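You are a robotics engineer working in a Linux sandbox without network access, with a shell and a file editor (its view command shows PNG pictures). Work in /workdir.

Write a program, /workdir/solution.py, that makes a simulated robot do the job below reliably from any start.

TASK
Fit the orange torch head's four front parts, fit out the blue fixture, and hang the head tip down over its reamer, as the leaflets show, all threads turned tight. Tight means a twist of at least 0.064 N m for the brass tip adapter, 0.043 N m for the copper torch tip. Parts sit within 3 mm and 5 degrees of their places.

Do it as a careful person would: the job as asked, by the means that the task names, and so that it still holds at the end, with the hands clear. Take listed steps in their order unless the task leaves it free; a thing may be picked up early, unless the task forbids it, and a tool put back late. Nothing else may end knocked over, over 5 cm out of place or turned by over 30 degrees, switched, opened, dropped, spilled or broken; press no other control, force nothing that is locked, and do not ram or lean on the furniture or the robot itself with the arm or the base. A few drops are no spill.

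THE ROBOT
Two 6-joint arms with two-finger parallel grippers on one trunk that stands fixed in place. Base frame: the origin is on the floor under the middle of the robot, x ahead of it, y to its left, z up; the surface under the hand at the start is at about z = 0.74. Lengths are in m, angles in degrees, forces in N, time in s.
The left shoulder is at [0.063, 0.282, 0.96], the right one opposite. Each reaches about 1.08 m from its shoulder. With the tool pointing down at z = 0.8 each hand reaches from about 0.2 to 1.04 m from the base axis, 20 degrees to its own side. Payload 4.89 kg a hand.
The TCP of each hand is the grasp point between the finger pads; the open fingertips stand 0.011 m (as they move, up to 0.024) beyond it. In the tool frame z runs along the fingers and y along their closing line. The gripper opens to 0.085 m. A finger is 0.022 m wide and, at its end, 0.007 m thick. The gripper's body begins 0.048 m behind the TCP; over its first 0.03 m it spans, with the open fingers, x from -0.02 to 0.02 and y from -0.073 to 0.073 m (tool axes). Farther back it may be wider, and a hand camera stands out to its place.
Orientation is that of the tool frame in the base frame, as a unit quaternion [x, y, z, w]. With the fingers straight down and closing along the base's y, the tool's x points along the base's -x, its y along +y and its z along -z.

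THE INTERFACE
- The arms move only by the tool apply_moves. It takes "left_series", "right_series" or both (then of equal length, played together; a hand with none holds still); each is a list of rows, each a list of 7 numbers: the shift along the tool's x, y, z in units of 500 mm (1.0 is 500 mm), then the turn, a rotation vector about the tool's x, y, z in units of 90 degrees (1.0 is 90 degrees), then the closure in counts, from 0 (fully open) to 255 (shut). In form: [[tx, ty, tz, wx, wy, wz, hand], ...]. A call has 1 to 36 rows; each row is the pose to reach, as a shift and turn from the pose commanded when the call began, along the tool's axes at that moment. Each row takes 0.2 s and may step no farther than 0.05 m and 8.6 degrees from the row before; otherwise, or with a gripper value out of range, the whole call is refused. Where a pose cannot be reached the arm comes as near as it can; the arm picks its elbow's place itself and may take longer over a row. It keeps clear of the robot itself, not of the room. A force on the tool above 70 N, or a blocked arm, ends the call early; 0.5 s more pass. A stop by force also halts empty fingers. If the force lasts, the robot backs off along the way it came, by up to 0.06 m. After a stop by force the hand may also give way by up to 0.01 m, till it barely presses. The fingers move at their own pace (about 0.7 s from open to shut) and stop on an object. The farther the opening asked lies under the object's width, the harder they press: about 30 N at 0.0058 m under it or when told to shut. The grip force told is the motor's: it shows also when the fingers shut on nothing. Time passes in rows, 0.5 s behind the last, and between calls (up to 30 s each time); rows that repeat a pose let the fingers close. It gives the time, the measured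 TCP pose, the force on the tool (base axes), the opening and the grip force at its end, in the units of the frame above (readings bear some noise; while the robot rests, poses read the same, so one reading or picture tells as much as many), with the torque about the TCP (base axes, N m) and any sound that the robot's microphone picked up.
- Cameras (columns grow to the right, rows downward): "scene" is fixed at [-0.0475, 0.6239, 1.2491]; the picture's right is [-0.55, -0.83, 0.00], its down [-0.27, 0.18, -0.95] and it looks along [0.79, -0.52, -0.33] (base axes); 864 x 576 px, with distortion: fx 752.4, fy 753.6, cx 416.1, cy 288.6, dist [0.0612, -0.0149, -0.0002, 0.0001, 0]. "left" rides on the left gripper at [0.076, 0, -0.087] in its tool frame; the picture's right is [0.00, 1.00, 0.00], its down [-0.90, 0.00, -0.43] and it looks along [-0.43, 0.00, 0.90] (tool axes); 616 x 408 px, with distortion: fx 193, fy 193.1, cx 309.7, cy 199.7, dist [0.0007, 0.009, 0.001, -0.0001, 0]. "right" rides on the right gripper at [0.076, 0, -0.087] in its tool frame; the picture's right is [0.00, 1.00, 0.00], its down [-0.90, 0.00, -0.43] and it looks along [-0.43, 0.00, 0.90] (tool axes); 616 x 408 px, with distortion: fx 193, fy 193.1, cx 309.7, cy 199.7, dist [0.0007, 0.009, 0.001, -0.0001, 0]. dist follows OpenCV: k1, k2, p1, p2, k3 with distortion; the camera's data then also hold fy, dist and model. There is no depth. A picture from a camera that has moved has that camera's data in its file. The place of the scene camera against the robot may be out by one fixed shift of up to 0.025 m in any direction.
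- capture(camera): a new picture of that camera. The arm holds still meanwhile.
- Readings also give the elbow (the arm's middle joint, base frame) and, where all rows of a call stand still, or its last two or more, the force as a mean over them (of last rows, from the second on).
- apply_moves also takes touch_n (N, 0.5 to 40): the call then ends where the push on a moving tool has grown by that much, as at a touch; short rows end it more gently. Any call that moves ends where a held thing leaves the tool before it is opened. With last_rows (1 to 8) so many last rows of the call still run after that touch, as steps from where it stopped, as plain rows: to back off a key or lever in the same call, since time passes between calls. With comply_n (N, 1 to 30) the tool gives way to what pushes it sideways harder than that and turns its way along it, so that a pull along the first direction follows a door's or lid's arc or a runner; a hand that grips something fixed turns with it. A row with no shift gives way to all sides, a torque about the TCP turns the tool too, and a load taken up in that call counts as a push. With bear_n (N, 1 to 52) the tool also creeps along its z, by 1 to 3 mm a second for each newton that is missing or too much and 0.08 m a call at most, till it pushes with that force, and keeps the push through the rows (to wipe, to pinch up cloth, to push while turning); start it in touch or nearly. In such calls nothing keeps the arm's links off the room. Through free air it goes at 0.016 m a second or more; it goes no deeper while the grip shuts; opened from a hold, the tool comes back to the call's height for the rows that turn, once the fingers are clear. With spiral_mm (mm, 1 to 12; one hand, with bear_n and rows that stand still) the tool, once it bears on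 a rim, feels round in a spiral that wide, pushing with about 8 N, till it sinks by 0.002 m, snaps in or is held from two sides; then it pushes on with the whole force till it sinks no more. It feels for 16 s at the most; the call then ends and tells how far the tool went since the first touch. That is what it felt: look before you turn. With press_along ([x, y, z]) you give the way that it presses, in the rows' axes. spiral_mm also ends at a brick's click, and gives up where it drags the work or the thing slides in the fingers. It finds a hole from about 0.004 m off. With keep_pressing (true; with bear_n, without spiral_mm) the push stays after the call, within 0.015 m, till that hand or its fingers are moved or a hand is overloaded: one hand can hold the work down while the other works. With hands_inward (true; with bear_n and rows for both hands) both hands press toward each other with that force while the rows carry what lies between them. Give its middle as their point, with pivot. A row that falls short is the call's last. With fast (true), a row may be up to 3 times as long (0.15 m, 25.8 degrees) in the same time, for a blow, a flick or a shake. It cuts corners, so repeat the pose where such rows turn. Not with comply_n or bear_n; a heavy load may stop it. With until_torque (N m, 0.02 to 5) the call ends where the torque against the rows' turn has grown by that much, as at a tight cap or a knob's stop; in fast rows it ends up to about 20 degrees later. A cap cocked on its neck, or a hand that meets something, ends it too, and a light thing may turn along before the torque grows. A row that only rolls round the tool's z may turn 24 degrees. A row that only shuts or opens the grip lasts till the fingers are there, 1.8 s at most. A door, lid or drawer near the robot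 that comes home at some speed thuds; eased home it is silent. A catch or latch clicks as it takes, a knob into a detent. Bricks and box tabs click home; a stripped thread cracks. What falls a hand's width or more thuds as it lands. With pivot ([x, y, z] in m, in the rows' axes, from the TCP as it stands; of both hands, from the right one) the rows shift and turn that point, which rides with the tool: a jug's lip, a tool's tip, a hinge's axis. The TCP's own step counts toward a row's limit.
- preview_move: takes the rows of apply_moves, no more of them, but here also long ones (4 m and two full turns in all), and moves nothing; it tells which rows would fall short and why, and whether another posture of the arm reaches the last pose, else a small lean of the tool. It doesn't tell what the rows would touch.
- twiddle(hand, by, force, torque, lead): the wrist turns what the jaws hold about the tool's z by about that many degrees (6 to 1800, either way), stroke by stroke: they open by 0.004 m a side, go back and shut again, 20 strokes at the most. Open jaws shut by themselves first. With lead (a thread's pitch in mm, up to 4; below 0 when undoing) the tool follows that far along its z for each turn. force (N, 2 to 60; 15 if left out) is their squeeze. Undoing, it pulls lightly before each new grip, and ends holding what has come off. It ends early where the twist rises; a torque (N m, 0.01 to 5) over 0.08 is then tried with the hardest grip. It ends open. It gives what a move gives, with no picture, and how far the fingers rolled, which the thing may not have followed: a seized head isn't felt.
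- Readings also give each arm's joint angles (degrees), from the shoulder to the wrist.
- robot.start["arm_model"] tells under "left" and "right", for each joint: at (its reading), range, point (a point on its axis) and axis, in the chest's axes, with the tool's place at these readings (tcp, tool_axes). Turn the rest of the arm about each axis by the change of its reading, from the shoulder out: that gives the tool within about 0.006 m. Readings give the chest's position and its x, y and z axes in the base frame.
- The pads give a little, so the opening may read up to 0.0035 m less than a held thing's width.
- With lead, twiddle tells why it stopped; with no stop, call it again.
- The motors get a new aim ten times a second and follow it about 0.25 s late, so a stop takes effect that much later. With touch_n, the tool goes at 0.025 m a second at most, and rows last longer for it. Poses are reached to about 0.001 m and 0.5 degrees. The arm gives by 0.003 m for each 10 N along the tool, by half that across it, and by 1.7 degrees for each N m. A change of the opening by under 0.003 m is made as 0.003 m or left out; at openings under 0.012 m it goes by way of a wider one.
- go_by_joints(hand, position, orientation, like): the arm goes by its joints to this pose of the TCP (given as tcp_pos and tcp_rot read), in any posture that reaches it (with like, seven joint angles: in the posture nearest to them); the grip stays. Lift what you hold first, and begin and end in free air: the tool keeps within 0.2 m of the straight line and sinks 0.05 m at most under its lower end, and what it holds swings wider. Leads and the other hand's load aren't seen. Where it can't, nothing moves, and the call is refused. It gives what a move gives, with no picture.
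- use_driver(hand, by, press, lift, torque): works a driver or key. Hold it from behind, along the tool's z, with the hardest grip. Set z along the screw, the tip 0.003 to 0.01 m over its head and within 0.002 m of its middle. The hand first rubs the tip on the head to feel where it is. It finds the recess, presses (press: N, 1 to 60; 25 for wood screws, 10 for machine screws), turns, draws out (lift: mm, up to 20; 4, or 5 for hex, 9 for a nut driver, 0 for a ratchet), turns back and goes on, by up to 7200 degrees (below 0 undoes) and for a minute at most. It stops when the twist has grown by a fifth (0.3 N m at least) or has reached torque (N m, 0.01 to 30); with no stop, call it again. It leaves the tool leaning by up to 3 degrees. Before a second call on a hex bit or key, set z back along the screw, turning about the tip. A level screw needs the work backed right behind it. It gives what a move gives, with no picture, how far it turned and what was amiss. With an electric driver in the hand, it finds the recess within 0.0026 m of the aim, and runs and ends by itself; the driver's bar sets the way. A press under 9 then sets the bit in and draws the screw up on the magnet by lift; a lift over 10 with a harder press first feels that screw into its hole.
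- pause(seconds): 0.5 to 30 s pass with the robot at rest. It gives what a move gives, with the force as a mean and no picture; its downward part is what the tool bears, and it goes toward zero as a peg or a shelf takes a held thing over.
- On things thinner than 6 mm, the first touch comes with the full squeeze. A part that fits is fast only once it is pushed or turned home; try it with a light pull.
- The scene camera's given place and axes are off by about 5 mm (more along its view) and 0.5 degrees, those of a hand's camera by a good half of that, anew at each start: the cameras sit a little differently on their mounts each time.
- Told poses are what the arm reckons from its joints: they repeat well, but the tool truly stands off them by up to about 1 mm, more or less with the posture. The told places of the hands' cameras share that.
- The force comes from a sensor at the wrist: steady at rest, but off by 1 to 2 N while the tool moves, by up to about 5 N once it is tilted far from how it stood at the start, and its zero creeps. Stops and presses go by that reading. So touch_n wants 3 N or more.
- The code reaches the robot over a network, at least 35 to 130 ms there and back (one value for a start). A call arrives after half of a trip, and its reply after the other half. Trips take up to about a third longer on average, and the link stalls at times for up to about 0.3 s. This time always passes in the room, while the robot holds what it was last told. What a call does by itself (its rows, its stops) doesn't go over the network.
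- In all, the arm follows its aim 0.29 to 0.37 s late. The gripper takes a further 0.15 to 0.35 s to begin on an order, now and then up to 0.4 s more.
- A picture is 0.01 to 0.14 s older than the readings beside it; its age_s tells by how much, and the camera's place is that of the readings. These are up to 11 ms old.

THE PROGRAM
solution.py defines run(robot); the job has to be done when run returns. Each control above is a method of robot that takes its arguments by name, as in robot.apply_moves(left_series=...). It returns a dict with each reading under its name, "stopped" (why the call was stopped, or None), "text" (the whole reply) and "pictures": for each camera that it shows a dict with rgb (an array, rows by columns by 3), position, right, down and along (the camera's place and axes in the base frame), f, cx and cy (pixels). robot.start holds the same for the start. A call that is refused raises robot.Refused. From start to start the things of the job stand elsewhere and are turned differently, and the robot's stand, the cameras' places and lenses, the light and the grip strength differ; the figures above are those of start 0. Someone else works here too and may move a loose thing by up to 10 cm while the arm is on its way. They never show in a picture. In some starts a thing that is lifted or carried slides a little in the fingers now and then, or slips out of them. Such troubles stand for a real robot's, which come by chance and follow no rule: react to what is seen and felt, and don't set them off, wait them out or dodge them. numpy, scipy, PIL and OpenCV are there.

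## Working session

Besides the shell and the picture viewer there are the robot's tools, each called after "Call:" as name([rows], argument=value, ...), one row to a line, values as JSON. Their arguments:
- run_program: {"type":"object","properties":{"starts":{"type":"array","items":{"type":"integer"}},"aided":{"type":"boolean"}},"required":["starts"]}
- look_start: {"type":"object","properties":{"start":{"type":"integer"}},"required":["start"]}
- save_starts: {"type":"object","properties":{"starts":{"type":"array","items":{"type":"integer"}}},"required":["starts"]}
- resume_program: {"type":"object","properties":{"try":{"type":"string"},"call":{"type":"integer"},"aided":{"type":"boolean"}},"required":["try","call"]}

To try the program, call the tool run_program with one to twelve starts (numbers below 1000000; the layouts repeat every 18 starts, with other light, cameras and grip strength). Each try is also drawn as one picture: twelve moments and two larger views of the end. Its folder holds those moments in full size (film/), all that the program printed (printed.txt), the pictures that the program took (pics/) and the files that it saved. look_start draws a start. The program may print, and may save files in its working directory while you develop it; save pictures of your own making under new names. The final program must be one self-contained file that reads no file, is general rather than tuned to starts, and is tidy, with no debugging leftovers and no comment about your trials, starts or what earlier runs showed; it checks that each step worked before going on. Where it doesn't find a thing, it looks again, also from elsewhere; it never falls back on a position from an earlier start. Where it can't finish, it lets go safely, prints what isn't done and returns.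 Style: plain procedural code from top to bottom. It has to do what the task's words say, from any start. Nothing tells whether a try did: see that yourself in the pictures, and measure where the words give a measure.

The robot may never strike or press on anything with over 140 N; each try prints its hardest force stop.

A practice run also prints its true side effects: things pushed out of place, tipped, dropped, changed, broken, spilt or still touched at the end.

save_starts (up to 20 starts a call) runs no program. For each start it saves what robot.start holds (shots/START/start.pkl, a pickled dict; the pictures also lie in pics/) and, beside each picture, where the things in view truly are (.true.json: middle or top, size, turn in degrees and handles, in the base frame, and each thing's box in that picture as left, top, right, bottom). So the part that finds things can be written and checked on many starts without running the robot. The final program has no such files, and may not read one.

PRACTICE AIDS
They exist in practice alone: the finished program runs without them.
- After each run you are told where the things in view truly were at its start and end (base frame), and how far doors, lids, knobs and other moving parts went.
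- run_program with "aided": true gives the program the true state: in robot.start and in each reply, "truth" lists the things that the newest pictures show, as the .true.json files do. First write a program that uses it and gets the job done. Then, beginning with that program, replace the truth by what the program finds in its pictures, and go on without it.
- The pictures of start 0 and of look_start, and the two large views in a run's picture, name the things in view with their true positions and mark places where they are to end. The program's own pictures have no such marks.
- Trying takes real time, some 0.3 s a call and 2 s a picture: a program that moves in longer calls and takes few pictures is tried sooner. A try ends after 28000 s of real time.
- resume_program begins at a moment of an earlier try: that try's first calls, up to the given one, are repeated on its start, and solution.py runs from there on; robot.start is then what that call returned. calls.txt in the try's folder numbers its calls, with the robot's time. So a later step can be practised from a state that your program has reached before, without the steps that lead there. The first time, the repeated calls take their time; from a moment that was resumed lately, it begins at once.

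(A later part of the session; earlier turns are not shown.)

```bash
cd /workdir && cat src/c_see.py src/d_move.py
```

```text
# ---------------------------------------------------------------- pictures

SCATTER = np.vstack([np.zeros(6), np.random.default_rng(0).normal(size=(2500, 6))])


def make_view(hand, picture):
    """A hand camera's picture, freed of the lens's distortion, with a mask of what the hand itself does not hide."""
    lens = np.array([[picture["f"], 0, picture["cx"]], [0, picture.get("fy", picture["f"]), picture["cy"]], [0, 0, 1]])
    rgb = np.asarray(picture["rgb"], np.float32)
    layers = cv2.undistort(np.dstack([rgb, np.ones_like(rgb[..., 0])]), lens, np.array(picture.get("dist", [0.0] * 5)))
    view = {"hand": hand, "told": told_camera(picture), "lens": lens,
            "smooth": cv2.GaussianBlur(layers[..., :3], (0, 0), 0.65),
            "free": ndimage.binary_erosion(layers[..., 3] > 0.99, iterations=4).astype(np.uint8)}
    view["free"][int(lens[1, 2] + 0.61 * lens[1, 1]):] = 0
    width = latest[hand + "_width"]
    balls = np.vstack([finger_balls(width), body_balls(width)])
    mount = arms[hand]["mount"] @ arms[hand]["correction"]
    depths = into_frame(mount, balls[:, :3])[:, 2]
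    for pixel, depth, radius in zip(project(view, balls[:, :3], mount), depths, balls[:, 3]):
        if depth > 0.03:
            cv2.circle(view["free"], np.round(pixel).astype(int).tolist(), int(lens[0, 0] * (radius + 0.002) / depth) + 1, 0, -1)
    return view


def camera_of(view):
    return view["told"] @ arms[view["hand"]]["correction"]


def project(view, points, camera=None):
    """Pixels of points in the base frame; those behind the camera land far off the picture."""
    matrix = view["lens"] @ inverse(camera_of(view) if camera is None else camera)[:3]
    rays = cv2.transform(points.reshape(1, -1, 3), matrix).reshape(points.shape) if points.size else points
    return rays[..., :2] / np.maximum(rays[..., 2:], 1e-5)


def sample(image, pixels):
    """Values of an image between its pixels; zero outside it."""
    flat = pixels.reshape(-1, 2).astype(np.float32)
    padded = np.pad(flat, ((0, -len(flat) % 256 + 256 * (len(flat) == 0)), (0, 0))).reshape(-1, 256, 2)
    values = cv2.remap(image, padded, None, cv2.INTER_LINEAR)
    return values.reshape(-1, *image.shape[2:])[:len(flat)].reshape(*pixels.shape[:-1], *image.shape[2:])


def blocked(eye, points, solids):
    """Which points are hidden from the eye behind one of the solids."""
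    hidden = np.zeros(len(points), bool)
    for frame, half in solids:
        start = into_frame(frame, points)
        ray = into_frame(frame, eye) - start + 1e-9
        slabs = slice(2, 3) if len(half) == 2 else slice(0, 3)
        size = half[-1:] if len(half) == 2 else half
        ends = np.sort([(-size - start[:, slabs]) / ray[:, slabs], (size - start[:, slabs]) / ray[:, slabs]], axis=0)
        enter, leave = ends[0].max(1), ends[1].min(1)
        if len(half) == 2:
            a, b = np.sum(ray[:, :2] ** 2, 1), np.sum(ray[:, :2] * start[:, :2], 1)
            root = np.sqrt(np.maximum(b * b - a * (np.sum(start[:, :2] ** 2, 1) - half[0] ** 2), 0))
            enter, leave = np.maximum(enter, (-b - root) / a), np.minimum(leave, (-b + root) / a)
        hidden |= (np.minimum(leave, 1) - np.maximum(enter, 0)) * np.linalg.norm(ray, axis=1) > 0.002
    return hidden


def edge_pixels(view, frame, edges):
    """Where a model's edges lie in the picture, and the directions square to them, to their right."""
    pixels = project(view, into_base(frame, edges[:, :3]))
    along = unit(project(view, into_base(frame, edges[:, :3] + 1e-4 * edges[:, 3:6])) - pixels)
    return pixels, np.c_[-along[:, 1], along[:, 0]]


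def contrasts_across(view, pixels, normals, reach, darker_right=False):
    """Offsets in quarter pixels across each model edge, and the picture's contrast at each."""
    offsets = np.arange(-reach - 0.5, reach + 0.51, 0.25)
    line = pixels[:, None] + normals[:, None] * offsets[:, None]
    aside = normals[:, None, ::-1] * [1, -1]
    colours = sum(sample(view["smooth"], line + k * aside) for k in (-1, 0, 1)) / 3
    steps = ndimage.gaussian_filter1d(colours[:, :-4] - colours[:, 4:], 1.2, axis=1, mode="nearest")
    return offsets[2:-2], steps[..., 0] if darker_right else np.linalg.norm(steps, axis=2) / np.sqrt(3)


def find_edges(view, pixels, normals, reach, darker_right=False):
    """The offset in pixels to the clearest edge across each model edge, and that edge's contrast."""
    offsets, contrast = contrasts_across(view, pixels, normals, reach, darker_right)
    peaks = (contrast[:, 1:-1] >= contrast[:, :-2]) & (contrast[:, 1:-1] > contrast[:, 2:])
    merit = peaks * np.sqrt(np.maximum(contrast[:, 1:-1], 0)) * np.exp(-0.5 * (offsets[1:-1] / reach) ** 2)
    rows, best = np.arange(len(pixels)), merit.argmax(1) + 1
    before, at, after = (contrast[rows, best + k] for k in (-1, 0, 1))
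    between = np.clip(0.5 * (before - after) / np.minimum(before - 2 * at + after, -1e-6), -1, 1)
    return offsets[best] + 0.25 * between, at * (merit.max(1) > 0)


def in_the_open(view, pixels):
    return sample(view["free"], pixels) > 0


def slopes(function, count):
    """A function's value at zero and its derivatives there."""
    value = function(np.zeros(count))
    return value, np.stack([(function(step) - value) / 1e-5 for step in 1e-5 * np.eye(count)], -1)


def fit_fixture(hand, views, frame, reaches, cover=(), calibrate=True):
    """Fit the fixture's pose, and with it the camera's true seat on the hand; returns the pose and the share of edges met."""
    leeway = np.array([0.02, 0.02, 0.004, 0.001, 0.001, 0.1] + ([0.003] * 3 + [0.007] * 3 if calibrate else [1e-6] * 6))
    first, share = frame, 0.0
    for reach in reaches:
        drift = np.r_[difference(first, frame), difference(np.eye(4), arms[hand]["correction"]) * calibrate]
        normal, right = np.diag(leeway ** -2.0), -drift / leeway ** 2
        met = []
        for view in views:
            camera = camera_of(view)
            pixels, normals = edge_pixels(view, frame, FIXTURE_EDGES)
            seen = in_the_open(view, pixels) & ~blocked(camera[:3, 3], into_base(frame, FIXTURE_EDGES[:, :3]),
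                                                        [box_solid(frame, *BLOCK), *cover])
            if seen.sum() < 10:
                continue
            points, normals = FIXTURE_EDGES[seen, :3], normals[seen]
            offsets, contrast = find_edges(view, pixels[seen], normals, reach, darker_right=True)
            _, slope = slopes(lambda change: np.sum(normals * project(
                view, into_base(nudged(frame, change[:6]), points), nudged(camera, change[6:])), 1), 12)
            weights = (contrast > 5) / (1 + (offsets / (0.2 * reach)) ** 2)
            normal += slope.T @ (slope * weights[:, None])
            right += slope.T @ (offsets * weights)
            met.extend((contrast > 5) & (abs(offsets) < 0.8))
        change = np.linalg.solve(normal, right)
        frame = nudged(frame, change[:6])
        arms[hand]["correction"] = nudged(arms[hand]["correction"], change[6:])
        share = np.mean(met) if met else 0.0
    return frame, share


def visible_outline(view, kind, frame, cover):
    """The part's edges that this view shows."""
    eye = camera_of(view)[:3, 3]
    edges = outline(kind, into_frame(frame, eye))
    points = into_base(frame, edges[:, :3])
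    return edges[in_the_open(view, project(view, points)) & ~blocked(eye, points, cover)]


def votes_for(view, pixels, normals, offsets):
    """How much edge the picture shows for each row of offsets across the model's edges."""
    reach = min(np.ceil(np.percentile(abs(offsets[:200]), 99)) + 1, 30)
    _, contrast = contrasts_across(view, pixels, normals, reach)
    crest = (contrast / (ndimage.maximum_filter1d(contrast, 13, axis=1) + 0.1)) ** 3 * contrast / (contrast + 5)
    columns = np.clip(np.round(4 * (offsets + reach)), 0, contrast.shape[1] - 1).astype(int)
    return crest[np.arange(len(pixels)), columns].sum(1)


def fit_part(views, kind, frame, leeway, cover=(), pivot=None):
    """Move a part's model onto its edges in the views.

    Leeway tells how far it may be off along (m) and about (rad) the pivot's axes, by default those
    of the base at the part's middle. Returns the pose and the share of edges met.
    """
    if pivot is None:
        pivot = pose(middle_of(kind, frame))
    seat, change, share = inverse(pivot) @ frame, np.zeros(6), 0.0
    stiffness = np.maximum(leeway, 1e-6) ** -2.0
    for scatter, reach in ((1, 0), (0.3, 0), (0, 2), (0, 1.5), (0, 1.5)):
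        guesses = scatter * SCATTER * leeway
        votes = -0.5 * (change + guesses) ** 2 @ stiffness
        normal, right, met = np.diag(stiffness), -stiffness * change, []
        probes = [nudged(pivot, change + step) @ seat for step in 1e-5 * np.eye(6)]
        for view in views:
            edges = visible_outline(view, kind, frame, cover)
            if len(edges) < 6:
                continue
            pixels, normals = edge_pixels(view, frame, edges)
            moved = project(view, np.array([into_base(probe, edges[:, :3]) for probe in probes]))
            slope = np.sum((moved - pixels) * normals, 2).T / 1e-5
            if scatter:
                votes += votes_for(view, pixels, normals, guesses @ slope.T)
                continue
            offsets, contrast = find_edges(view, pixels, normals, reach)
            weights = contrast ** 2 / (contrast ** 2 + 64) / (1 + (offsets / (0.3 * reach)) ** 2)
            normal += slope.T @ (slope * weights[:, None])
            right += slope.T @ (offsets * weights)
            met.extend(contrast ** 2 / (contrast ** 2 + 9) / (1 + (offsets / 0.7) ** 4))
        change = change + (guesses[votes.argmax()] if scatter else np.linalg.solve(normal, right))
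        frame = nudged(pivot, change) @ seat
        share = np.mean(met) if met else 0.0
    return frame, share


# ---------------------------------------------------------------- clearance

TRUNK = (pose([0, 0, 0.6]), np.array([0.11, 0.6]))


def fingertip(width):
    """How far the fingertips stand beyond the TCP at this opening."""
    return np.sqrt(0.0575 ** 2 - (0.037 - (WIDEST - width) / 2) ** 2) - 0.033


def chain(start, end, radius, count):
    """A row of balls, each as x, y, z and radius."""
    return np.c_[np.linspace(start, end, count), np.full(count, radius)]


def finger_balls(width):
    inner, tip = width / 2, fingertip(width)
    rows = []
    for x in (-0.009, 0, 0.009):
        rows.append(chain([x, inner + 0.002, tip - 0.002], [x, inner + 0.002, tip - 0.036], 0.002, 7))
        rows.append(chain([x, inner + 0.0055, tip - 0.002], [x, inner + 0.012, tip - 0.036], 0.002, 7))
    one = np.vstack(rows)
    return np.vstack([one, one * [1, -1, 1, 1]])


def body_balls(width):
    inner, tip = width / 2, fingertip(width)
    rows = []
    for x in (-0.008, 0.008):
        rows.append(chain([x, inner + 0.012, tip - 0.042], [x, inner + 0.025, tip - 0.052], 0.007, 3))
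        rows.append(chain([x, inner + 0.025, tip - 0.052], [x, 0.058, -0.085], 0.008, 6))
        rows.append(chain([1.5 * x, inner + 0.009, tip - 0.046], [1.5 * x, 0.013, -0.077], 0.008, 6))
    one = np.vstack(rows)
    return np.vstack([one, one * [1, -1, 1, 1],
                      chain([0, -0.02, -0.085], [0, 0.02, -0.085], 0.026, 3),
                      chain([0, 0, -0.105], [0, 0, -0.26], 0.044, 8),
                      chain([0.082, 0, -0.1], [0.082, 0, -0.1], 0.032, 1),
                      chain([0.045, 0, -0.13], [0.065, 0, -0.12], 0.022, 2)])


def arm_balls(hand, joints):
    arm = arms[hand]
    points, across = arm["points"], arm["axes"][1]
    frames = link_frames(hand, joints)
    wrist = arm["tool"][:3, 3] - arm["tool_length"] * arm["tool"][:3, 2]
    inner_elbow = points[2] + across * (across @ (points[1] - points[2]))
    links = [(1, points[1], inner_elbow, 0.062, 8), (2, inner_elbow, points[2], 0.065, 3),
             (2, points[2], points[3], 0.048, 12),
             (2, points[3] + 0.02 * unit(points[3] - points[4]), points[4], 0.047, 6),
             (3, points[4] + 0.02 * unit(points[4] - wrist), wrist, 0.047, 5)]
    return np.vstack([chain(into_base(frames[k], a), into_base(frames[k], b), radius, count)
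                      for k, a, b, radius, count in links])


def placed(frame, balls):
    return np.c_[into_base(frame, balls[:, :3]), balls[:, 3]]


def lowest(frame, balls):
    return np.min(into_base(frame, balls[:, :3])[:, 2] - balls[:, 3])


def distance_to(solid, points):
    """Signed distance to a box (three half sizes) or a cylinder (radius and half length)."""
    frame, half = solid
    local = np.abs(into_frame(frame, points))
    if len(half) == 2:
        local = np.stack([np.hypot(local[..., 0], local[..., 1]), local[..., 2]], -1)
    over = local - half
    return np.linalg.norm(np.maximum(over, 0), axis=-1) + np.minimum(over.max(-1), 0)


def gap(balls, solids):
    """The least distance between the balls and the solids, up to 0.1 m."""
    middle = balls[:, :3].mean(0)
    reach = np.max(np.linalg.norm(balls[:, :3] - middle, axis=1) + balls[:, 3])
    least = 0.1
    for solid in solids:
        if np.linalg.norm(solid[0][:3, 3] - middle) - np.linalg.norm(solid[1]) - reach < least:
            least = min(least, np.min(distance_to(solid, balls[:, :3]) - balls[:, 3]))
    return least


@functools.cache
def hand_balls(*widths):
    return np.vstack([balls(width) for width in widths for balls in (finger_balls, body_balls)])


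def travelling_balls(hand):
    """The hand with its load or, if empty, at any opening."""
    load = arms[hand]["load"]
    if load is None:
        return hand_balls(0, WIDEST / 2, WIDEST)
    return np.vstack([hand_balls(round(latest[hand + "_width"], 3)), placed(load["seat"], hull_of(load["kind"]))])


def gap_to_other_arm(hand, balls):
    idle = other(hand)
    joints = np.delete(latest[idle + "_joint angles"], 2)
    others = np.vstack([placed(tool_pose(idle), chain([0, 0, -0.03], [0, 0, -0.25], 0.085, 4)), arm_balls(idle, joints)])
    apart = np.linalg.norm(balls[:, None, :3] - others[None, :, :3], axis=2)
    return np.min(apart - balls[:, 3:] - others[:, 3])


def gap_at(hand, tool, balls, solids):
    """The clearance of the arm and of balls that ride on the tool; below zero if the pose is out of reach."""
    joints = joints_for(hand, tool)
    if joints is None:
        return -1.0
    arm, balls = arm_balls(hand, joints), placed(tool, balls)
    return min(gap(balls, solids), gap(arm, solids) - 0.01, gap(np.vstack([arm[-16:], balls[::5]]), [TRUNK]),
               gap_to_other_arm(hand, np.vstack([arm, balls[::5]])) - 0.02)


# ---------------------------------------------------------------- moving

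def note(reply):
    latest.update(reply)
    return reply


def closure_for(width):
    return float(np.clip(255 * (1 - width / WIDEST), 0, 255))


def follow(robot, hand, way, width=None, **options):
    """Take the tool through the poses of a way; returns the last reply."""
    if width is not None:
        arms[hand]["closure"] = closure_for(width)
    for first in range(0, len(way), 36):
        start = tool_pose(hand)
        changes = [difference(start, tool) for tool in way[first:first + 36]]
        rows = [[*map(float, change[:3] / 0.5), *map(float, change[3:] / (np.pi / 2)), arms[hand]["closure"]]
                for change in changes]
        reply = note(robot.apply_moves(**{hand + "_series": rows}, **options))
        if reply["stopped"]:
            break
    return reply


def swing(hand, start, end):
    """Poses from start to end with all joints turning evenly, or None if either is out of reach."""
    first, last = joints_for(hand, start), joints_for(hand, end)
    if first is None or last is None:
        return None
    count = len(straight(start, end))
    while True:
        way = [pose_at(hand, first + (last - first) * k / count) for k in range(1, count)] + [end]
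        if all(len(straight(a, b, 0.045, 7.8)) == 1 for a, b in zip([start] + way, way)):
            return way
        count += 1 + count // 6


def find_way(hand, start, end, solids):
    """A clear way between two poses: up, across above the loose things, and down."""
    balls = travelling_balls(hand)
    ends = [(tool, gap_at(hand, tool, balls, solids)) for tool in (start, end)]
    least = min(0.004, ends[0][1] - 0.001, ends[1][1] - 0.001)
    far = np.linalg.norm((end - start)[:2, 3]) > 0.03
    best, best_cost = None, np.inf
    for back in (0.0, 0.08, 0.16):
        for clearance in (0.0, 0.07, 0.135, 0.19, 0.25, 0.3, 0.36, 0.44)[2 * far:]:
            rise, fall = (shifted(tool, [-back * (tool[0, 3] > 0.55), 0, max(0, TABLE + clearance - lowest(tool, balls))])
                          for tool in (start, end))
            across = swing(hand, rise, fall)
            if across is None:
                continue
            way = straight(start, rise) + across + straight(fall, end)
            cost = plain = 0.01 * len(way)
            for tool in way:
                clear = gap_at(hand, tool, balls, solids)
                wanted = min(0.03, *(there + 0.2 * np.linalg.norm(difference(tool, near) * [1, 1, 1, 0.1, 0.1, 0.1])
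                                     for near, there in ends))
                cost += np.inf if clear < least else max(0, wanted - clear) / max(clear, 0.002)
                if cost >= best_cost:
                    break
            if cost < plain + 0.2:
                return way
            if cost < best_cost:
                best, best_cost = way, cost
    return best


def travel(robot, hand, goal, width=None):
    way = find_way(hand, tool_pose(hand), goal, obstacles())
    if way is None:
        raise Trouble("no clear way for the %s hand" % hand)
    reply = follow(robot, hand, way, width)
    if reply["stopped"]:
        raise Trouble("the %s hand was stopped on its way: %s" % (hand, reply["stopped"]))
```

```bash
cd /workdir && cat src/e_find.py src/f_survey.py dev/tlib.py dev/p7.py
```

```text
# ---------------------------------------------------------------- finding things

def level_grid(xs, ys, z):
    return np.stack([*np.meshgrid(xs, ys, indexing="ij"), np.full((len(xs), len(ys)), z)], -1)


def guess_fixture(views):
    """Where a plate with its block covers the most blue; returns that pose and the share of blue there."""
    step = 0.005
    xs, ys = np.arange(0.1, 1.2, step), np.arange(-0.9, 0.9, step)
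    maps = []
    for *_, top in (PLATE, BLOCK):
        blue, seen = 0.2, 0.4
        for view in views:
            red, green, bluish = np.moveaxis(view["smooth"], -1, 0)
            pixels = project(view, level_grid(xs, ys, TABLE + top * MM))
            free = in_the_open(view, pixels)
            blue = blue + free * sample(((bluish > 1.8 * red + 25) & (bluish > 1.4 * green)).astype(np.float32), pixels)
            seen = seen + free
        maps.append((blue / seen).astype(np.float32))
    around = level_grid(np.arange(-72, 73) * step, np.arange(-72, 73) * step, 0)
    best, best_share = None, 0.0
    for yaw in np.arange(-90, 90, 2.0):
        x, y, _ = np.moveaxis(around @ turn(UP, yaw) / MM, -1, 0)
        masks = [((x > x0) & (x < x1) & (y > y0) & (y < y1)).astype(np.float32) for x0, x1, y0, y1, _ in (PLATE, BLOCK)]
        shares = sum(cv2.filter2D(blue, -1, mask) for blue, mask in zip(maps, masks)) / np.sum(masks)
        i, j = np.unravel_index(shares.argmax(), shares.shape)
        if shares[i, j] > best_share:
            best, best_share = pose([xs[i], ys[j], TABLE], turn(UP, yaw)), shares[i, j]
    return best, best_share


def find_fixture(views):
    """The fixture's pose, or None if the views do not show it well."""
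    guess, _ = guess_fixture(views)
    about = guess @ pose([0, (PLATE[2] + PLATE[3]) * MM, 0], turn(UP, 180))
    frame, share = max((fit_fixture(HANDS[0], views, start, (8, 8, 6, 5, 4, 3, 2, 2), calibrate=False)
                        for start in (guess, about)), key=lambda fit: fit[1])
    return frame if share > 0.35 else None


def add_clues(view):
    """Give a view maps of its edges' directions, of the parts' colours, and of the distances to edges and colours."""
    if "edges" in view:
        return
    free = view["free"] > 0
    down, across = np.gradient(cv2.GaussianBlur(view["smooth"], (0, 0), 0.6), axis=(0, 1))
    power = (across ** 2 + down ** 2).mean(2)
    edges = np.dstack([(across ** 2 - down ** 2).mean(2), (2 * across * down).mean(2)]) / (power[..., None] + 16)
    view["edges"] = np.dstack([edges, np.ones_like(power)])
    tints = -np.diff(np.log(view["smooth"] + 10), axis=2)
    tints -= arms[view["hand"]].setdefault("cast", np.median(tints[free], 0))
    hue = np.degrees(np.arctan2(tints[..., 1], tints[..., 0]))
    vivid = np.clip(np.linalg.norm(tints, axis=2) / 0.14 - 0.9, 0, 1)
    light = view["smooth"].max(2)
    dark = np.clip(3.6 - 5 * light / np.percentile(light[free], 60), 0, 1) * (1 - 0.7 * vivid)
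    shades = [dark] + [vivid * np.clip(2.2 - abs(hue - own) / 10, 0, 1) for own in HUES.values()]
    view["colours"] = np.dstack([np.ones_like(dark), *shades]).astype(np.float32)
    view["marked"] = [power > 14] + [shade > 0.5 for shade in shades]


def unexplained(view, solids):
    """A copy of the view in which the pixels that these solids account for are left out."""
    add_clues(view)
    free, camera = view["free"].copy(), camera_of(view)
    for frame, half in solids:
        ring = (circle((0, 0, 0), half[0] / MM + 1, 16) if len(half) == 2 else polygon(oblong((0, 0, 0), *half[:2] / MM), 30))
        points = into_base(frame, np.vstack([ring[:, :3] + side * half[-1] * UP for side in (-1, 0, 1)]))
        points = points[into_frame(camera, points)[:, 2] > 0.01]
        if len(points):
            cv2.fillConvexPoly(free, cv2.convexHull(np.round(project(view, points)).astype(np.int32)), 0)
    distances = [cv2.distanceTransform(1 - marked * free, cv2.DIST_L2, 3) for marked in view["marked"]]
    return dict(view, free=free, distances=distances,
                edges=view["edges"] * free[..., None], colours=view["colours"] * free[..., None])


def edge_match(view, frame, edges, shifts):
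    """For each shift of a model: the sum of the picture's edges along the model's own, and how many are in sight."""
    _, normals = edge_pixels(view, frame, edges)
    points = into_base(frame, edges[:, :3]).astype(np.float32) + shifts[:, None].astype(np.float32)
    clues = sample(view["edges"], project(view, points))
    across, down = normals.T
    return np.array([clues[..., 0] @ (across ** 2 - down ** 2) + clues[..., 1] @ (2 * across * down), clues[..., 2].sum(1)])


def best_leaflet(views, frames, shifts):
    found = []
    for frame in frames:
        total, seen = sum(edge_match(view, frame, LEAFLET_EDGES, shifts) for view in views)
        scores = total / (seen + 20)
        found.append((scores.max(), shifted(frame, shifts[scores.argmax()])))
    return max(found, key=lambda one: one[0])


def find_leaflets(views):
    """The poses of the two leaflets' stands behind the fixture."""
    views = [unexplained(view, fixture_solids(world["fixture"])) for view in views]
    blurred = [dict(view, edges=cv2.GaussianBlur(view["edges"], (0, 0), 1.5)) for view in views]
    wide = level_grid(np.arange(-0.14, 0.15, 0.008), np.arange(-0.05, 0.05, 0.01), 0).reshape(-1, 3)
    near = level_grid(np.arange(-0.008, 0.009, 0.002), np.arange(-0.008, 0.009, 0.002), 0).reshape(-1, 3)
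    found = []
    for y in np.arange(-0.8, 0.6, 0.1):
        _, frame = best_leaflet(blurred, [world["fixture"] @ pose([0.22, y, 0], turn(UP, yaw)) for yaw in range(-36, 37, 3)], wide)
        found.append(best_leaflet(views, [frame @ pose(axes=turn(UP, yaw)) for yaw in np.arange(-2, 2.1, 0.5)], near))
    found.sort(key=lambda one: -one[0])
    first = found[0][1]
    return [first, next(frame for _, frame in found if np.linalg.norm(frame[:3, 3] - first[:3, 3]) > 0.38)]


def likeness(views, kind, frame, shifts=np.zeros((1, 3))):
    """For each shift of a part's pose, how well the views show its outline and its colours there, up to 1."""
    edge, seen, colour, coloured = np.zeros(len(shifts)), 12.0, 0.3, 0.3
    skin, numbers = skin_of(kind)
    for view in views:
        eye = into_frame(frame, camera_of(view)[:3, 3])
        edges = outline(kind, eye)
        total, count = edge_match(view, frame, edges[::1 + (len(shifts) > 1) * len(edges) // 70], shifts)
        edge, seen = edge + total, seen + count
        if numbers.any():
            shown = np.flatnonzero(unshaded(kind, skin, eye) & (numbers > 0))
            shown = shown[::1 + len(shown) // 16]
            tints = sample(view["colours"], project(view, into_base(frame, skin[shown] * [0.7, 0.7, 1]) + shifts[:, None]))
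            colour, coloured = colour + tints[:, np.arange(len(shown)), numbers[shown]].sum(1), coloured + tints[..., 0].sum(1)
    return edge / seen * (0.2 + 0.8 * np.minimum(colour / coloured / 0.7, 1))


def views_of(views, kind, frame, count):
    """The views that show most of the part from nearest."""
    points = into_base(frame, skin_of(kind)[0][::3])
    merits = [np.mean(in_the_open(view, project(view, points))) ** 2 / np.linalg.norm(camera_of(view)[:3, 3] - points.mean(0))
              for view in views]
    return [views[k] for k in np.argsort(merits)[::-1][:count] if merits[k] > 0.3]


def plausible(views, kind, height, points):
    """Which points look, in most views, as if the part's axis passed through them at this height of the part."""
    _, _, radius, _, colour, _ = next(section for section in SECTIONS[kind] if section[1] > height)
    agree, seen = np.zeros((2, len(points)))
    for view in views if len(points) else ():
        pixels = project(view, points)
        local = into_frame(camera_of(view), points)
        weights = in_the_open(view, pixels) / np.sum(local ** 2, 1) ** 2
        apart = sample(view["distances"][colour_number(colour)], pixels) * local[:, 2] / view["lens"][0, 0]
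        agree += weights * (apart < radius * MM * (0.5 if colour_number(colour) else 1))
        seen += weights
    return agree > 0.55 * seen + 10


def attitudes(kind, fallen):
    """The ways that a part can rest on a level surface, as frames with the part's first mark over the origin."""
    period = {"spatter cup": 180}.get(kind, 1)
    if fallen:
        yaws = np.arange(0, 360, np.clip(0.6 / length_of(kind), 4, 15))
        turns = [turn(UP, yaw) @ turn(EX, tilt) @ turn(UP, spin)
                 for yaw in yaws for tilt in LYING_TILTS.get(kind, [90]) for spin in range(0, period, 90)]
        turns += [turn(UP, spin) @ turn(EX, 180) for spin in range(0, period, 6) if kind not in ("head", "tip")]
    else:
        turns = [turn(UP, spin) for spin in range(0, period, 6)]
    return [pose([*-axes[:2, 2] * MARKS[kind][0] * MM, -np.min(rims_of(kind)[:, :3] @ axes[2])], axes) for axes in turns]


def search(views, kind, spots, fallen, solids):
    """The likeliest poses of a part that rests on one of the spots, clear of the solids."""
    first, *others = MARKS[kind]
    found, hopeful = [], {}
    for frame in attitudes(kind, fallen):
        level = round(into_base(frame, first * MM * UP)[2], 3)
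        if level not in hopeful:
            hopeful[level] = spots[plausible(views, kind, first, spots + level * UP)]
        left = hopeful[level]
        for height in others:
            left = left[plausible(views, kind, height, left + into_base(frame, height * MM * UP))]
        for solid in solids if len(left) else ():
            left = left[distance_to(solid, left + middle_of(kind, frame)) > 0.002]
        tiles = np.floor(left[:, :2] / 0.05) @ [1000, 1]
        for tile in np.unique(tiles):
            group = left[tiles == tile]
            there = shifted(frame, group.mean(0))
            scores = likeness(views_of(views, kind, there, 3), kind, there, group - group.mean(0))
            found.append((scores.max(), shifted(frame, group[scores.argmax()])))
    return [frame for _, frame in sorted(found, key=lambda one: -one[0])]


def resting_fit(views, kind, frame, slack=0.002):
    """Fit a part that keeps resting as it does; returns its pose and its likeness."""
    near = views_of(views, kind, frame, 4)
    frame, _ = fit_part(near, kind, frame, [slack, slack, 0.0004, 0, 0, min(0.2, 2 * slack / length_of(kind))])
    return frame, likeness(near, kind, frame)[0]


def table_spots(x0, x1, y0, y1):
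    return into_base(world["fixture"], level_grid(np.arange(x0, x1, 0.0025), np.arange(y0, y1, 0.0025), 0).reshape(-1, 3))


# ---------------------------------------------------------------- looking round

def look(robot, hand):
    return make_view(hand, robot.capture(camera=hand)["pictures"][hand])


def park(robot, hand):
    goal = pose([0.4, 0.52 if hand == "left" else -0.52, TABLE + 0.38], FINGERS_DOWN)
    if np.linalg.norm(difference(tool_pose(hand), goal)) > 0.03:
        travel(robot, hand, goal)


def viewpoint(hand, spot, distance, yaw, pitch):
    """A free pose, as near to the wanted one as may be, from which the hand's camera sees the spot."""
    changes = [(farther, swerve, lean) for farther in (0, 0.03, 0.06, 0.1, 0.15, 0.2, 0.3)
               for swerve in (0, 25, -25, 50, -50) for lean in (0, 15, -15, 30, -30, 45)]
    solids = obstacles()
    for farther, swerve, lean in sorted(changes, key=lambda c: c[0] / 0.03 + abs(c[1]) / 25 + abs(c[2]) / 15):
        away = distance + farther
        tool = pose(spot, tool_axes(yaw + swerve, pitch + lean)) @ pose([0.18 * away, 0, -away] - arms[hand]["mount"][:3, 3])
        if gap_at(hand, tool, travelling_balls(hand), solids) > 0.02:
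            return tool
    return None


def look_at(robot, hand, spot, distance, yaw=0, pitch=0):
    """Go and take a picture of a spot; the list is empty if the hand cannot get there."""
    park(robot, other(hand))
    tool = viewpoint(hand, spot, distance, yaw, pitch)
    if tool is None:
        return []
    travel(robot, hand, tool, 0.014)
    return [look(robot, hand)]
import pickle, json
TRUTH={}
SHOTS=[]
def absorb(r):
    for t in r.get('truth') or []:
        key=t['name']
        if key=='silver reserve nozzle':
            near=[k for k,v in TRUTH.items() if k.startswith(key) and np.linalg.norm(np.subtract(v['centre'],t['centre']))<0.02]
            key=near[0] if near else key+str(len(TRUTH))
        TRUTH[key]=t
def show(h,tag=''):
    r=latest
    extra=[l for l in r['text'].split('\n') if not l.startswith(('left_','right_','chest','time_s','left joints','right joints'))]
    print(tag,'#%d'%NCALL[0],'t',r['time_s'],h[0],r[h+'_tcp_pos'],r[h+'_tcp_rot'],'F',r[h+'_contact_force'],'T',r[h+'_torque'],'w',r[h+'_width'],'g',r[h+'_grasp_force'],'stop',r['stopped'],extra,flush=True)
NCALL=[0]
def note(reply):
    latest.update(reply); NCALL[0]+=1; return reply
def shot(robot,h,tag=''):
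    r=note(robot.capture(camera=h)); absorb(r)
    p=dict(r['pictures'][h]); p['hand']=h; p['tag']=tag; p['truth']=r.get('truth')
    if h!='scene': p['tool']=tool_pose(h); p['width']=latest[h+'_width']
    SHOTS.append(p); return p
def dump(): pickle.dump(SHOTS,open('shots.pkl','wb'))
import builtins
LOG=open('log.txt','w')
def print(*a,**k): builtins.print(*a,file=LOG,flush=True)
def show(h,tag=''):
    r=latest
    extra=[l[:170] for l in r['text'].split('\n') if not l.startswith(('left_','right_','chest','time_s','left joints','right joints'))]
    extra=[l.replace('the force on the tool changed by as much as was asked','TOUCH').split('; the commanded pose now')[0] for l in extra]
    print(tag,'#%d'%NCALL[0],'t',r['time_s'],h[0],r[h+'_tcp_pos'],'F',r[h+'_contact_force'],'w',r[h+'_width'],'g',r[h+'_grasp_force'],extra or '')
def look(robot,h,tag=''): return make_view(h,shot(robot,h,TAG[0]))
TAG=['']
def obstacles(): return world['solids']
KIND={'reamer':'reamer','head rest':'rest','small oil flask':'flask','yellow spatter cup':'spatter cup','silver reserve nozzle':'reserve','orange torch head':'head','brass spray cup':'spray cup','brass tip adapter':'adapter','white gas diffuser':'diffuser','copper torch tip':'tip','copper torch nozzle':'nozzle'}
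def run(robot):
  try:
    import glob
    latest.update(robot.start); learn_arms(robot.start)
    d,T=min((pickle.load(open(f,'rb')) for f in glob.glob('/workdir/runs/01[23]_*/start.pkl')),key=lambda x:np.linalg.norm(np.subtract(x[0]['left_tcp_pos'],latest['left_tcp_pos'])))
    TRUTH.update(T)
    F=find_fixture([make_view(h,robot.start['pictures'][h]) for h in HANDS])
    for h in HANDS:
        T=tool_pose(h); follow(robot,h,straight(T,shifted(T,UP*max(0,1.1-T[2,3]))))
    S=[(F@pose([0.1,0,-.1]),np.array([0.35,1,0.1]))]+fixture_solids(F)
    for n,t in TRUTH.items():
        if 'leaflet' in n: S+=leaflet_solids(pose([*t['centre'][:2],.74],turn(UP,t['yaw']+90))@pose([-.093,0,0]))
        elif t['tilt']<10: S+=solids_of(KIND[t['name']],pose(t['centre']-UP*length_of(KIND[t['name']])/2))
        else: S.append((pose(t['centre']),np.array([t['size'][2]/2,t['centre'][2]-.74])))
    world['solids']=S; h='left'
    for yaw,pitch in ((100,-10),(-100,-10),(0,10)): look_at(robot,h,into_base(F,[0,-.12,0.02]),0.25,yaw,pitch)
    for n,t in list(TRUTH.items()):
        k=KIND.get(t['name']); TAG[0]=k
        if k in('tip','reamer') and t['yaw']!=-90:
            for yaw,pitch in ((-120,10),(-60,-30),(0,10),(60,30),(120,10)): look_at(robot,h,np.array(t['centre']),0.125,yaw,pitch)
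        if k=='head' and t['yaw']!=-90:
            for yaw in (-150,-90,-30,30,90,150): look_at(robot,h,np.array([*t['centre'][:2],.76]),0.22,yaw,35)
  finally:
    dump(); pickle.dump((robot.start,TRUTH),open('start.pkl','wb'))
```

```bash
cd /workdir && cat dev/load.py dev/vlib.py dev/x1.py dev/x2.py dev/p6.py; cat /tmp/t.py
```

```text
import glob
for f in sorted(glob.glob('/workdir/src/*.py')): exec(compile(open(f).read(),f,'exec'))
exec(open('/workdir/dev/vlib.py').read())
import pickle,sys,time,glob,json
from PIL import Image, ImageDraw
np.set_printoptions(suppress=True,linewidth=200,precision=4)
def load_start(s):
    d=pickle.load(open(f'/workdir/shots/{s}/start.pkl','rb')); latest.update(d); learn_arms(d); return d
def load_views(run):
    V=[]
    for p in pickle.load(open(f'/workdir/runs/{run}/shots.pkl','rb')):
        if p['hand']!='scene':
            h=p['hand']; latest[h+'_width']=p['width']; latest[h+'_tcp_pos']=p['tool'][:3,3]; latest[h+'_tcp_rot']=Rotation.from_matrix(p['tool'][:3,:3]).as_quat()
        v=make_view(p['hand'],p); v['tag']=p['tag']; v['truth']=p['truth']; v['tool']=p.get('tool'); V.append(v)
    return V
def plane_pic(v,origin,ex,ey,xr,yr,ppm,gain=1.0,grid=10):
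    xs=np.arange(xr[0],xr[1],1/ppm); ys=np.arange(yr[1],yr[0],-1/ppm)
    P=np.array(origin)+(xs[None,:,None]*ex+ys[:,None,None]*ey)*MM
    px=project(v,P).astype(np.float32)
    im=cv2.remap(v['smooth'],px,None,cv2.INTER_CUBIC)
    im=Image.fromarray(np.clip(im*gain,0,255).astype(np.uint8)); d=ImageDraw.Draw(im)
    for x in range(int(np.ceil(xr[0]/grid))*grid,int(xr[1]),grid):
        u=(x-xr[0])*ppm; d.line([(u,0),(u,5)],fill=(0,255,0)); d.text((u-6,6),str(x),fill=(255,255,0))
        for y in range(int(np.ceil(yr[0]/grid))*grid,int(yr[1]),grid):
            w=(yr[1]-y)*ppm; d.point([(u,w),(u+1,w),(u-1,w),(u,w+1),(u,w-1)],fill=(0,255,0))
    for y in range(int(np.ceil(yr[0]/grid))*grid,int(yr[1]),grid):
        w=(yr[1]-y)*ppm; d.text((1,w-5),str(y),fill=(255,255,0))
    return im
def montage(ims,cols,out):
    rows=[ims[i:i+cols] for i in range(0,len(ims),cols)]
    m=Image.new('RGB',(max(sum(i.width for i in r) for r in rows),sum(max(i.height for i in r) for r in rows)))
    y=0
    for r in rows:
        x=0
        for i in r: m.paste(i,(x,y)); x+=i.width
        y+=max(i.height for i in r)
    m.save(out); print(m.size)
KIND={'reamer':'reamer','head rest':'rest','small oil flask':'flask','yellow spatter cup':'spatter cup','silver reserve nozzle':'reserve','orange torch head':'head','brass spray cup':'spray cup','brass tip adapter':'adapter','white gas diffuser':'diffuser','copper torch tip':'tip','copper torch nozzle':'nozzle'}
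def overlay(v,kind,F,size=300,gain=1.3,pad=10,label=None,dots=True):
    px,n=edge_pixels(v,F,visible_outline(v,kind,F,()))
    al=project(v,into_base(F,rims_of(kind)[:,:3])); al=al[al[:,0]>-500]
    if len(al)==0: al=np.array([[0,0],[616,408.]])
    al=np.clip(al,0,[616,408]); c=(al.min(0)+al.max(0))/2; half=(al.max(0)-al.min(0)).max()/2+pad; s=size/(2*half)
    M=np.array([[s,0,-s*(c[0]-half)],[0,s,-s*(c[1]-half)]])
    im=cv2.warpAffine(np.clip(v['smooth']*gain,0,255).astype(np.uint8),M,(size,size),flags=cv2.INTER_CUBIC)
    for u in (px@M[:,:2].T+M[:,2])[:9999*dots]: cv2.circle(im,tuple(np.round(u).astype(int).tolist()),int(size>250),(0,255,0),-1)
    im=Image.fromarray(im)
    if label: ImageDraw.Draw(im).text((3,3),label,fill=(255,255,0))
    return im
def truth_frame(t):
    k=KIND[t['name']]
    R=turn(UP,t['yaw']+(90 if k=='spatter cup' else 0))
    return pose(np.array(t['centre'])-R[:,2]*length_of(k)/2,R)
def true_holder(s):
    return np.array(HOLDERS[s%18])
RUNS={s:('012' if s in(8,14) else '013')+'_start%d'%s for s in (2,4,5,7,8,11,12,13,14,15)}
import os
RUNS2={102:'014_start2',104:'014_start4',112:'014_start12'}
def load_survey(s):
    RUNS={**globals()['RUNS'],**RUNS2}
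    d,T=pickle.load(open(f'/workdir/runs/{RUNS[s]}/start.pkl','rb')); latest.update(d); learn_arms(d)
    V0=[make_view(h,d['pictures'][h]) for h in HANDS]; V=load_views(RUNS[s])
    c=f'/workdir/runs/{RUNS[s]}/cal.pkl'
    if not os.path.exists(c):
        F=find_fixture(V0); fx={}
        for h in HANDS: fx[h],sh=fit_fixture(h,[v for v in V if v['hand']==h],F,(8,8,6,5,4,3,2,1.5,1.5,1.5))
        pickle.dump((fx,{h:arms[h]['correction'] for h in HANDS}),open(c,'wb'))
    fx,co=pickle.load(open(c,'rb'))
    for h in HANDS: arms[h]['correction']=co[h]; arms[h]['fixture']=fx[h]
    world.clear(); world['fixture']=fx['left']
    return V0,V,list(T.values())
KIND={'reamer':'reamer','head rest':'rest','small oil flask':'flask','yellow spatter cup':'spatter cup','silver reserve nozzle':'reserve','orange torch head':'head','brass spray cup':'spray cup','brass tip adapter':'adapter','white gas diffuser':'diffuser','copper torch tip':'tip','copper torch nozzle':'nozzle'}
GRIPS={"adapter":(10,12),"diffuser":(5,20),"tip":(10.5,10),"nozzle":(28,27),"reserve":(28,27),"reamer":(24.5,13),"rest":(90,52),"spray cup":(12,34),"flask":(46,38),"spatter cup":(14,50)}
import copy
STATES={}
def note(reply):
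    latest.update(reply); NCALL[0]+=1; return reply
def mark(tag):
    STATES[NCALL[0]]=copy.deepcopy((arms,world)); pickle.dump(STATES,open('states.pkl','wb')); print('MARK',tag,NCALL[0])
def obstacles(without=()):
    S=[(pose([0.8,0,0.64]),np.array([0.65,1,0.1]))]+fixture_solids(world['fixture']['left'])+[box_solid(world['fixture']['left'],39,71,115,215,18)]+world['boards']
    for n,t in world['things'].items():
        if n not in without and not t.get('held'): S+=solids_of(t['kind'],t['frame'])
    return S
def look(robot,h,tag=''): return make_view(h,shot(robot,h,tag))
def truly(kind,F):
    ts=[t for t in SHOTS[-1]['truth'] if KIND.get(t['name'])==kind]; c=into_base(F,UP*length_of(kind)/2)
    if not ts: return 'unseen'
    t=min(ts,key=lambda t:np.linalg.norm(t['centre']-c))
    return 'TRUE %s yaw %s tilt %s est %s tilt %.1f'%(t['centre'],t['yaw'],t['tilt'],c.round(4),angle_between(F[:3,2],UP))
def park(robot,h): travel(robot,h,pose([0.40,0.52*(1 if h=='left' else -1),1.12],FINGERS_DOWN))
def go(robot,h,T,width=None,step=0.04,**o): return follow(robot,h,straight(tool_pose(h),T,step),width,**o)
def settle(robot,h,T):
    for k in range(3):
        go(robot,h,T); d=difference(T,tool_pose(h)); print('   settle',(d*1000).round(1))
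        if np.abs(d[:3]).max()<0.0003 and np.abs(d[3:]).max()<0.005: break
def grip(robot,h,w): return follow(robot,h,[tool_pose(h)],w)
def stance(h,T,w,S):
    g=0.1
    for b in (0,0.025,0.05):
        t=shifted(T,-b*T[:3,2]); q=joints_for(h,t)
        if q is None: return -1
        g=min(g,gap(np.vstack([placed(t,np.vstack([finger_balls(w),body_balls(w)])),arm_balls(h,q)]),S[1:]))
    return g
def best_yaw(h,p,w,S,yaws):
    return max(yaws,key=lambda y:min(stance(h,pose(p,tool_axes(y)),w,S),0.012)-abs(wrapped(y))*2e-5)
def spin_of(F): return np.degrees(np.arctan2(F[1,0],F[0,0]))
def pick(robot,h,name):
    t=world['things'][name]; k=t['kind']; gh,w=np.array(GRIPS[k])*MM; up=UP*(gh+fingertip(w))
    yaws=spin_of(t['frame'])+np.arange(0,360,{'adapter':60,'tip':60,'spatter cup':180}.get(k,15))
    y=best_yaw(h,t['frame'][:3,3]+up,w+0.02,obstacles([name]),yaws)
    travel(robot,h,pose(t['frame'][:3,3]+UP*(length_of(k)+0.04),tool_axes(y)),w+0.02); show(h,'above '+name)
    v=look(robot,h,'pre '+name)
    F,sh=fit_part([v],k,t['frame'],[.005,.005,0.0003,0,0,0.1],cover=obstacles([name])[1:]); print('  fit',round(sh,2),truly(k,F))
    if k=='spatter cup': y+=spin_of(F)-spin_of(t['frame'])
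    T=pose(F[:3,3]+up,tool_axes(y)); go(robot,h,shifted(T,UP*0.002),touch_n=6); show(h,'down'); settle(robot,h,T)
    grip(robot,h,0); show(h,'shut')
    seat=inverse(tool_pose(h))@F; seat[1,3]=0; t['held']=True
    go(robot,h,shifted(T,UP*0.05),step=0.015); arms[h]['load']=placed(seat,hull_of(k)); arms[h]['seat']=seat; show(h,'lifted')
def hover(robot,h,name,target,above):
    t=world['things'][name]; k=t['kind']; seat=arms[h]['seat']; w=latest[h+'_width']
    onhead=k in('adapter','diffuser','tip','nozzle')
    base=world['things']['head']['frame'] if onhead else world['fixture'][h]
    p=into_base(base,np.array(target)*MM)
    y=best_yaw(h,p+UP*seat[2,3],w+0.012,obstacles(),[0,180] if k=='spatter cup' else np.arange(0,360,15))
    travel(robot,h,pose(p+UP*(seat[2,3]+above),tool_axes(y))); v=look(robot,h,'hover '+name); T=tool_pose(h)
    F0=T@seat
    F,sh=fit_part([v],k,F0,[.001,.0005,.0004,.01,.03,.1 if k in('adapter','tip') else .01],pivot=T@pose([0,0,0.012]))
    print('  inhand',round(sh,2),(into_frame(T,F[:3,3])*1000).round(1),(seat[:3,3]*1000).round(1),truly(k,F))
    Ff,sh=fit_part([v],k,F0,[.003,.003,.003,.05,.05,.1],pivot=T@pose([0,0,0.012])); print('  free',(into_frame(T,Ff[:3,3])*1000).round(1),(T[:3,:3].T@Ff[:3,2]).round(3))
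    if onhead:
        b2,sh=fit_part([v],'head',base,[.003,.003,.0003,.003,.003,0],cover=solids_of(k,F)+obstacles(['head'])[1:],pivot=pose(into_base(base,UP*.18)))
    else: b2,sh=fit_fixture(h,[v],base,(3,2,1.5,1.5),cover=solids_of(k,F)+obstacles()[11:],calibrate=False)
    p2=into_base(b2,np.array(target)*MM); print('  target',round(sh,2),p.round(4),p2.round(4))
    seat=inverse(T)@F; arms[h]['seat']=seat
    goal=pose(p2,turn(UP,spin_of(F) if k!='spatter cup' else spin_of(F)-wrapped(spin_of(F)-spin_of(b2),180)))@inverse(seat)
    settle(robot,h,shifted(goal,UP*0.003)); return goal
def depth(h,goal): return ((tool_pose(h)[:3,3]-goal[:3,3])*1000).round(1)
def release(robot,h,name):
    t=world['things'][name]; t['frame']=tool_pose(h)@arms[h]['seat']
    grip(robot,h,GRIPS[t['kind']][1]*MM+0.012); show(h,'opened'); arms[h]['load']=None; t['held']=False
    go(robot,h,shifted(tool_pose(h),UP*(length_of(t['kind'])-GRIPS[t['kind']][0]*MM+0.025)),step=0.02)
    v=look(robot,h,'after '+name); F,sh=fit_part([v],t['kind'],t['frame'],[.0005,.0005,.004,.02,.02,.3]); t['frame']=F
    print('  AFTER',name,round(sh,2),truly(t['kind'],F))
def setup(robot):
    latest.update(robot.start); learn_arms(robot.start); absorb(robot.start)
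    H=np.array(TRUTH['orange torch head']['centre'][:2])
    world['fixture']={h:pose([*H,0.74]) for h in HANDS}; world['boards']=[]
    world['things']={(KIND[t['name']]+(n[-1] if 'silver' in n else '')):{'kind':KIND[t['name']],'frame':pose(np.array(t['centre'])-UP*length_of(KIND[t['name']])/2,turn(UP,t['yaw']+90*(KIND[t['name']] in('spatter cup','adapter','head'))))} for n,t in TRUTH.items() if t['name'] in KIND}
    for h in ('right','left'):
        park(robot,other(h)); vs=[]
        for yaw,pitch in ((0,10),(-100,-10),(100,-10)):
            R=tool_axes(yaw,pitch); travel(robot,h,pose([H[0],H[1]-0.18,0.9],R),0.085); vs.append(look(robot,h,'cal'))
        world['fixture'][h],sh=fit_fixture(h,vs,world['fixture'][h],(8,8,6,5,4,3,2,1.5,1.5,1.5),cover=obstacles()[11:])
        print(h,sh,world['fixture'][h][:3,3].round(4),(difference(np.eye(4),arms[h]['correction'])*1000).round(2))
def resume(robot,run,call):
    a,w=pickle.load(open(f'/workdir/runs/{run}/states.pkl','rb'))[call]; arms.update(a); world.update(w); latest.update(robot.start); NCALL[0]=call
def settle(robot,h,T):
    go(robot,h,T)
    for k in range(3):
        d=difference(tool_pose(h),T); print('   settle',(d*1000).round(1))
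        if np.linalg.norm(d[:2])<0.00045: break
        go(robot,h,nudged(tool_pose(h),d*[.6,.6,.6,0,0,0]))
def lower(robot,h,name,goal,deep,n=4):
    go(robot,h,shifted(tool_pose(h),UP*(goal[2,3]-deep-tool_pose(h)[2,3])),step=0.003,touch_n=n); show(h,'touch'); print('  depth',depth(h,goal))
def bear(robot,h,goal,n,rows=3,**o):
    follow(robot,h,[tool_pose(h)]*rows,bear_n=n,**o); show(h,'bear %s %s'%(n,o)); print('  depth',depth(h,goal))
def settle(robot,h,T):
    go(robot,h,T)
    for k in range(3):
        d=difference(tool_pose(h),T); print('   settle',(d*1000).round(1))
        if np.linalg.norm(d[:2])<0.00045: break
        go(robot,h,nudged(tool_pose(h),d*[.6,.6,.6,0,0,0]))
def lower(robot,h,name,goal,deep,n=4,step=0.003):
    go(robot,h,shifted(tool_pose(h),UP*(goal[2,3]-deep-tool_pose(h)[2,3])),step=step,touch_n=n); show(h,'touch'); print('  depth',depth(h,goal))
def bear(robot,h,goal,n,rows=3,**o):
    follow(robot,h,[tool_pose(h)]*rows,bear_n=n,**o); show(h,'bear %s %s'%(n,o)); print('  depth',depth(h,goal))
def wrench(h): return np.r_[latest[h+'_contact_force'],latest[h+'_torque']]
def feel(robot,h):
    note(robot.pause(seconds=0.6)); return wrench(h)
def contact(h,w,z):
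    F,T=w[:3],w[3:]
    return np.array([(z*F[0]-T[1])/F[2],(T[0]+z*F[1])/F[2]])
def look(robot,h,tag=''): return make_view(h,shot(robot,h,tag))
def obstacles(): return world['solids']
def run(robot):
  try:
    latest.update(robot.start); learn_arms(robot.start); absorb(robot.start)
    F=find_fixture([make_view(h,robot.start['pictures'][h]) for h in HANDS])
    for h in HANDS:
        T=tool_pose(h); follow(robot,h,straight(T,shifted(T,UP*max(0,1.1-T[2,3]))))
    world['solids']=[(pose([0.8,0,0.74]),np.array([0.55,1,0.27]))]
    world['solids']=[(F@pose([0.15,0,0]),np.array([0.35,1,0.27]))]
    for h,ys in (('right',(-250,-500)),('left',(200,-50))):
        for y in ys: print(h,y,len(look_at(robot,h,into_base(F,[0.12,y*MM,0]),0.42,0,15)),latest['time_s'],latest[h+'_tcp_pos'])
    S=[(F@pose([0.1,0,0]),np.array([0.35,1,0.125]))]
    for n,t in TRUTH.items():
        if 'leaflet' in n: S.append((pose(t['centre'],turn(UP,t['yaw']+90))@pose([-0.025,0,0],turn(EY,28)),np.array([0.008,0.21,0.155])))
        if 'torch head'==n[-10:] and t['tilt']<10: S+=solids_of('head',pose(t['centre']-UP*0.097))
    world['solids']=S
    for h,yc,spots in (('left',-120,[(-120,30),(-120,270),(130,270),(130,30)]),('right',-170,[(-120,-300),(130,-300),(130,-550),(-120,-550)])):
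        for yaw,pitch in ((100,-10),(-100,-10),(0,10)):
            print(h,yaw,len(look_at(robot,h,into_base(F,[0,yc*MM,0.02]),0.25,yaw,pitch)),latest['time_s'],latest[h+'_tcp_pos'])
        for x,y in spots: print(h,x,y,len(look_at(robot,h,into_base(F,[x*MM,y*MM,0]),0.26)),latest['time_s'],latest[h+'_tcp_pos'])
  finally:
    dump(); pickle.dump((robot.start,TRUTH),open('start.pkl','wb'))
exec(open('/workdir/dev/load.py').read())
for s in [int(a) for a in sys.argv[1:]]:
    V0,V,T=load_survey(s)
    fixed=fixture_solids(world['fixture']); cover=[]
    for t in T:
        if 'leaflet' in t['name']: cover+=leaflet_solids(pose([*t['centre'][:2],.74],turn(UP,t['yaw']+90))@pose([-.093,0,0]))
    spots=table_spots(-.28,.32,-.72,.42); W0=[unexplained(v,cover) for v in V]; W=[unexplained(v,fixed) for v in W0]
    line='start %d'%s; t1=time.time()
    for k in ['head','spatter cup','flask','rest','nozzle','reserve','reserve','reserve','spray cup','reamer','diffuser','adapter','tip']:
        t0=time.time(); res=[]
        homes={'head':(0,0,16),'tip':(55,190,12),'reamer':(55,140,4)}
        if k in homes: res.append(resting_fit(W0,k,world['fixture']@pose(np.array(homes[k])*MM),0.0005))
        for fallen in (0,1):
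            if res and max(r[1] for r in res)>0.45: break
            res+=[resting_fit(W,k,F) for F in search(W,k,spots,fallen,fixed+cover)[:6]]
        good=lambda F:min(np.linalg.norm(t['centre']-middle_of(k,F))+abs(t['tilt']-angle_between(F[:3,2],UP))*2e-4 for t in T if KIND.get(t['name'])==k)<0.005
        F,sc=max(res,key=lambda r:r[1]) if res else (pose(),0)
        line+=' | %s %.2f/%.2f%s'%(k[:6],max([r[1] for r in res if good(r[0])]+[0]),max([r[1] for r in res if not good(r[0])]+[0]),'' if good(F) else ' BAD')+(' %ds'%(time.time()-t0) if time.time()-t0>5 else '')
        cover+=solids_of(k,F); W=[unexplained(v,solids_of(k,F)) for v in W]; W0=[unexplained(v,solids_of(k,F)) for v in W0]
    print(line,'%ds'%(time.time()-t1),flush=True)
```

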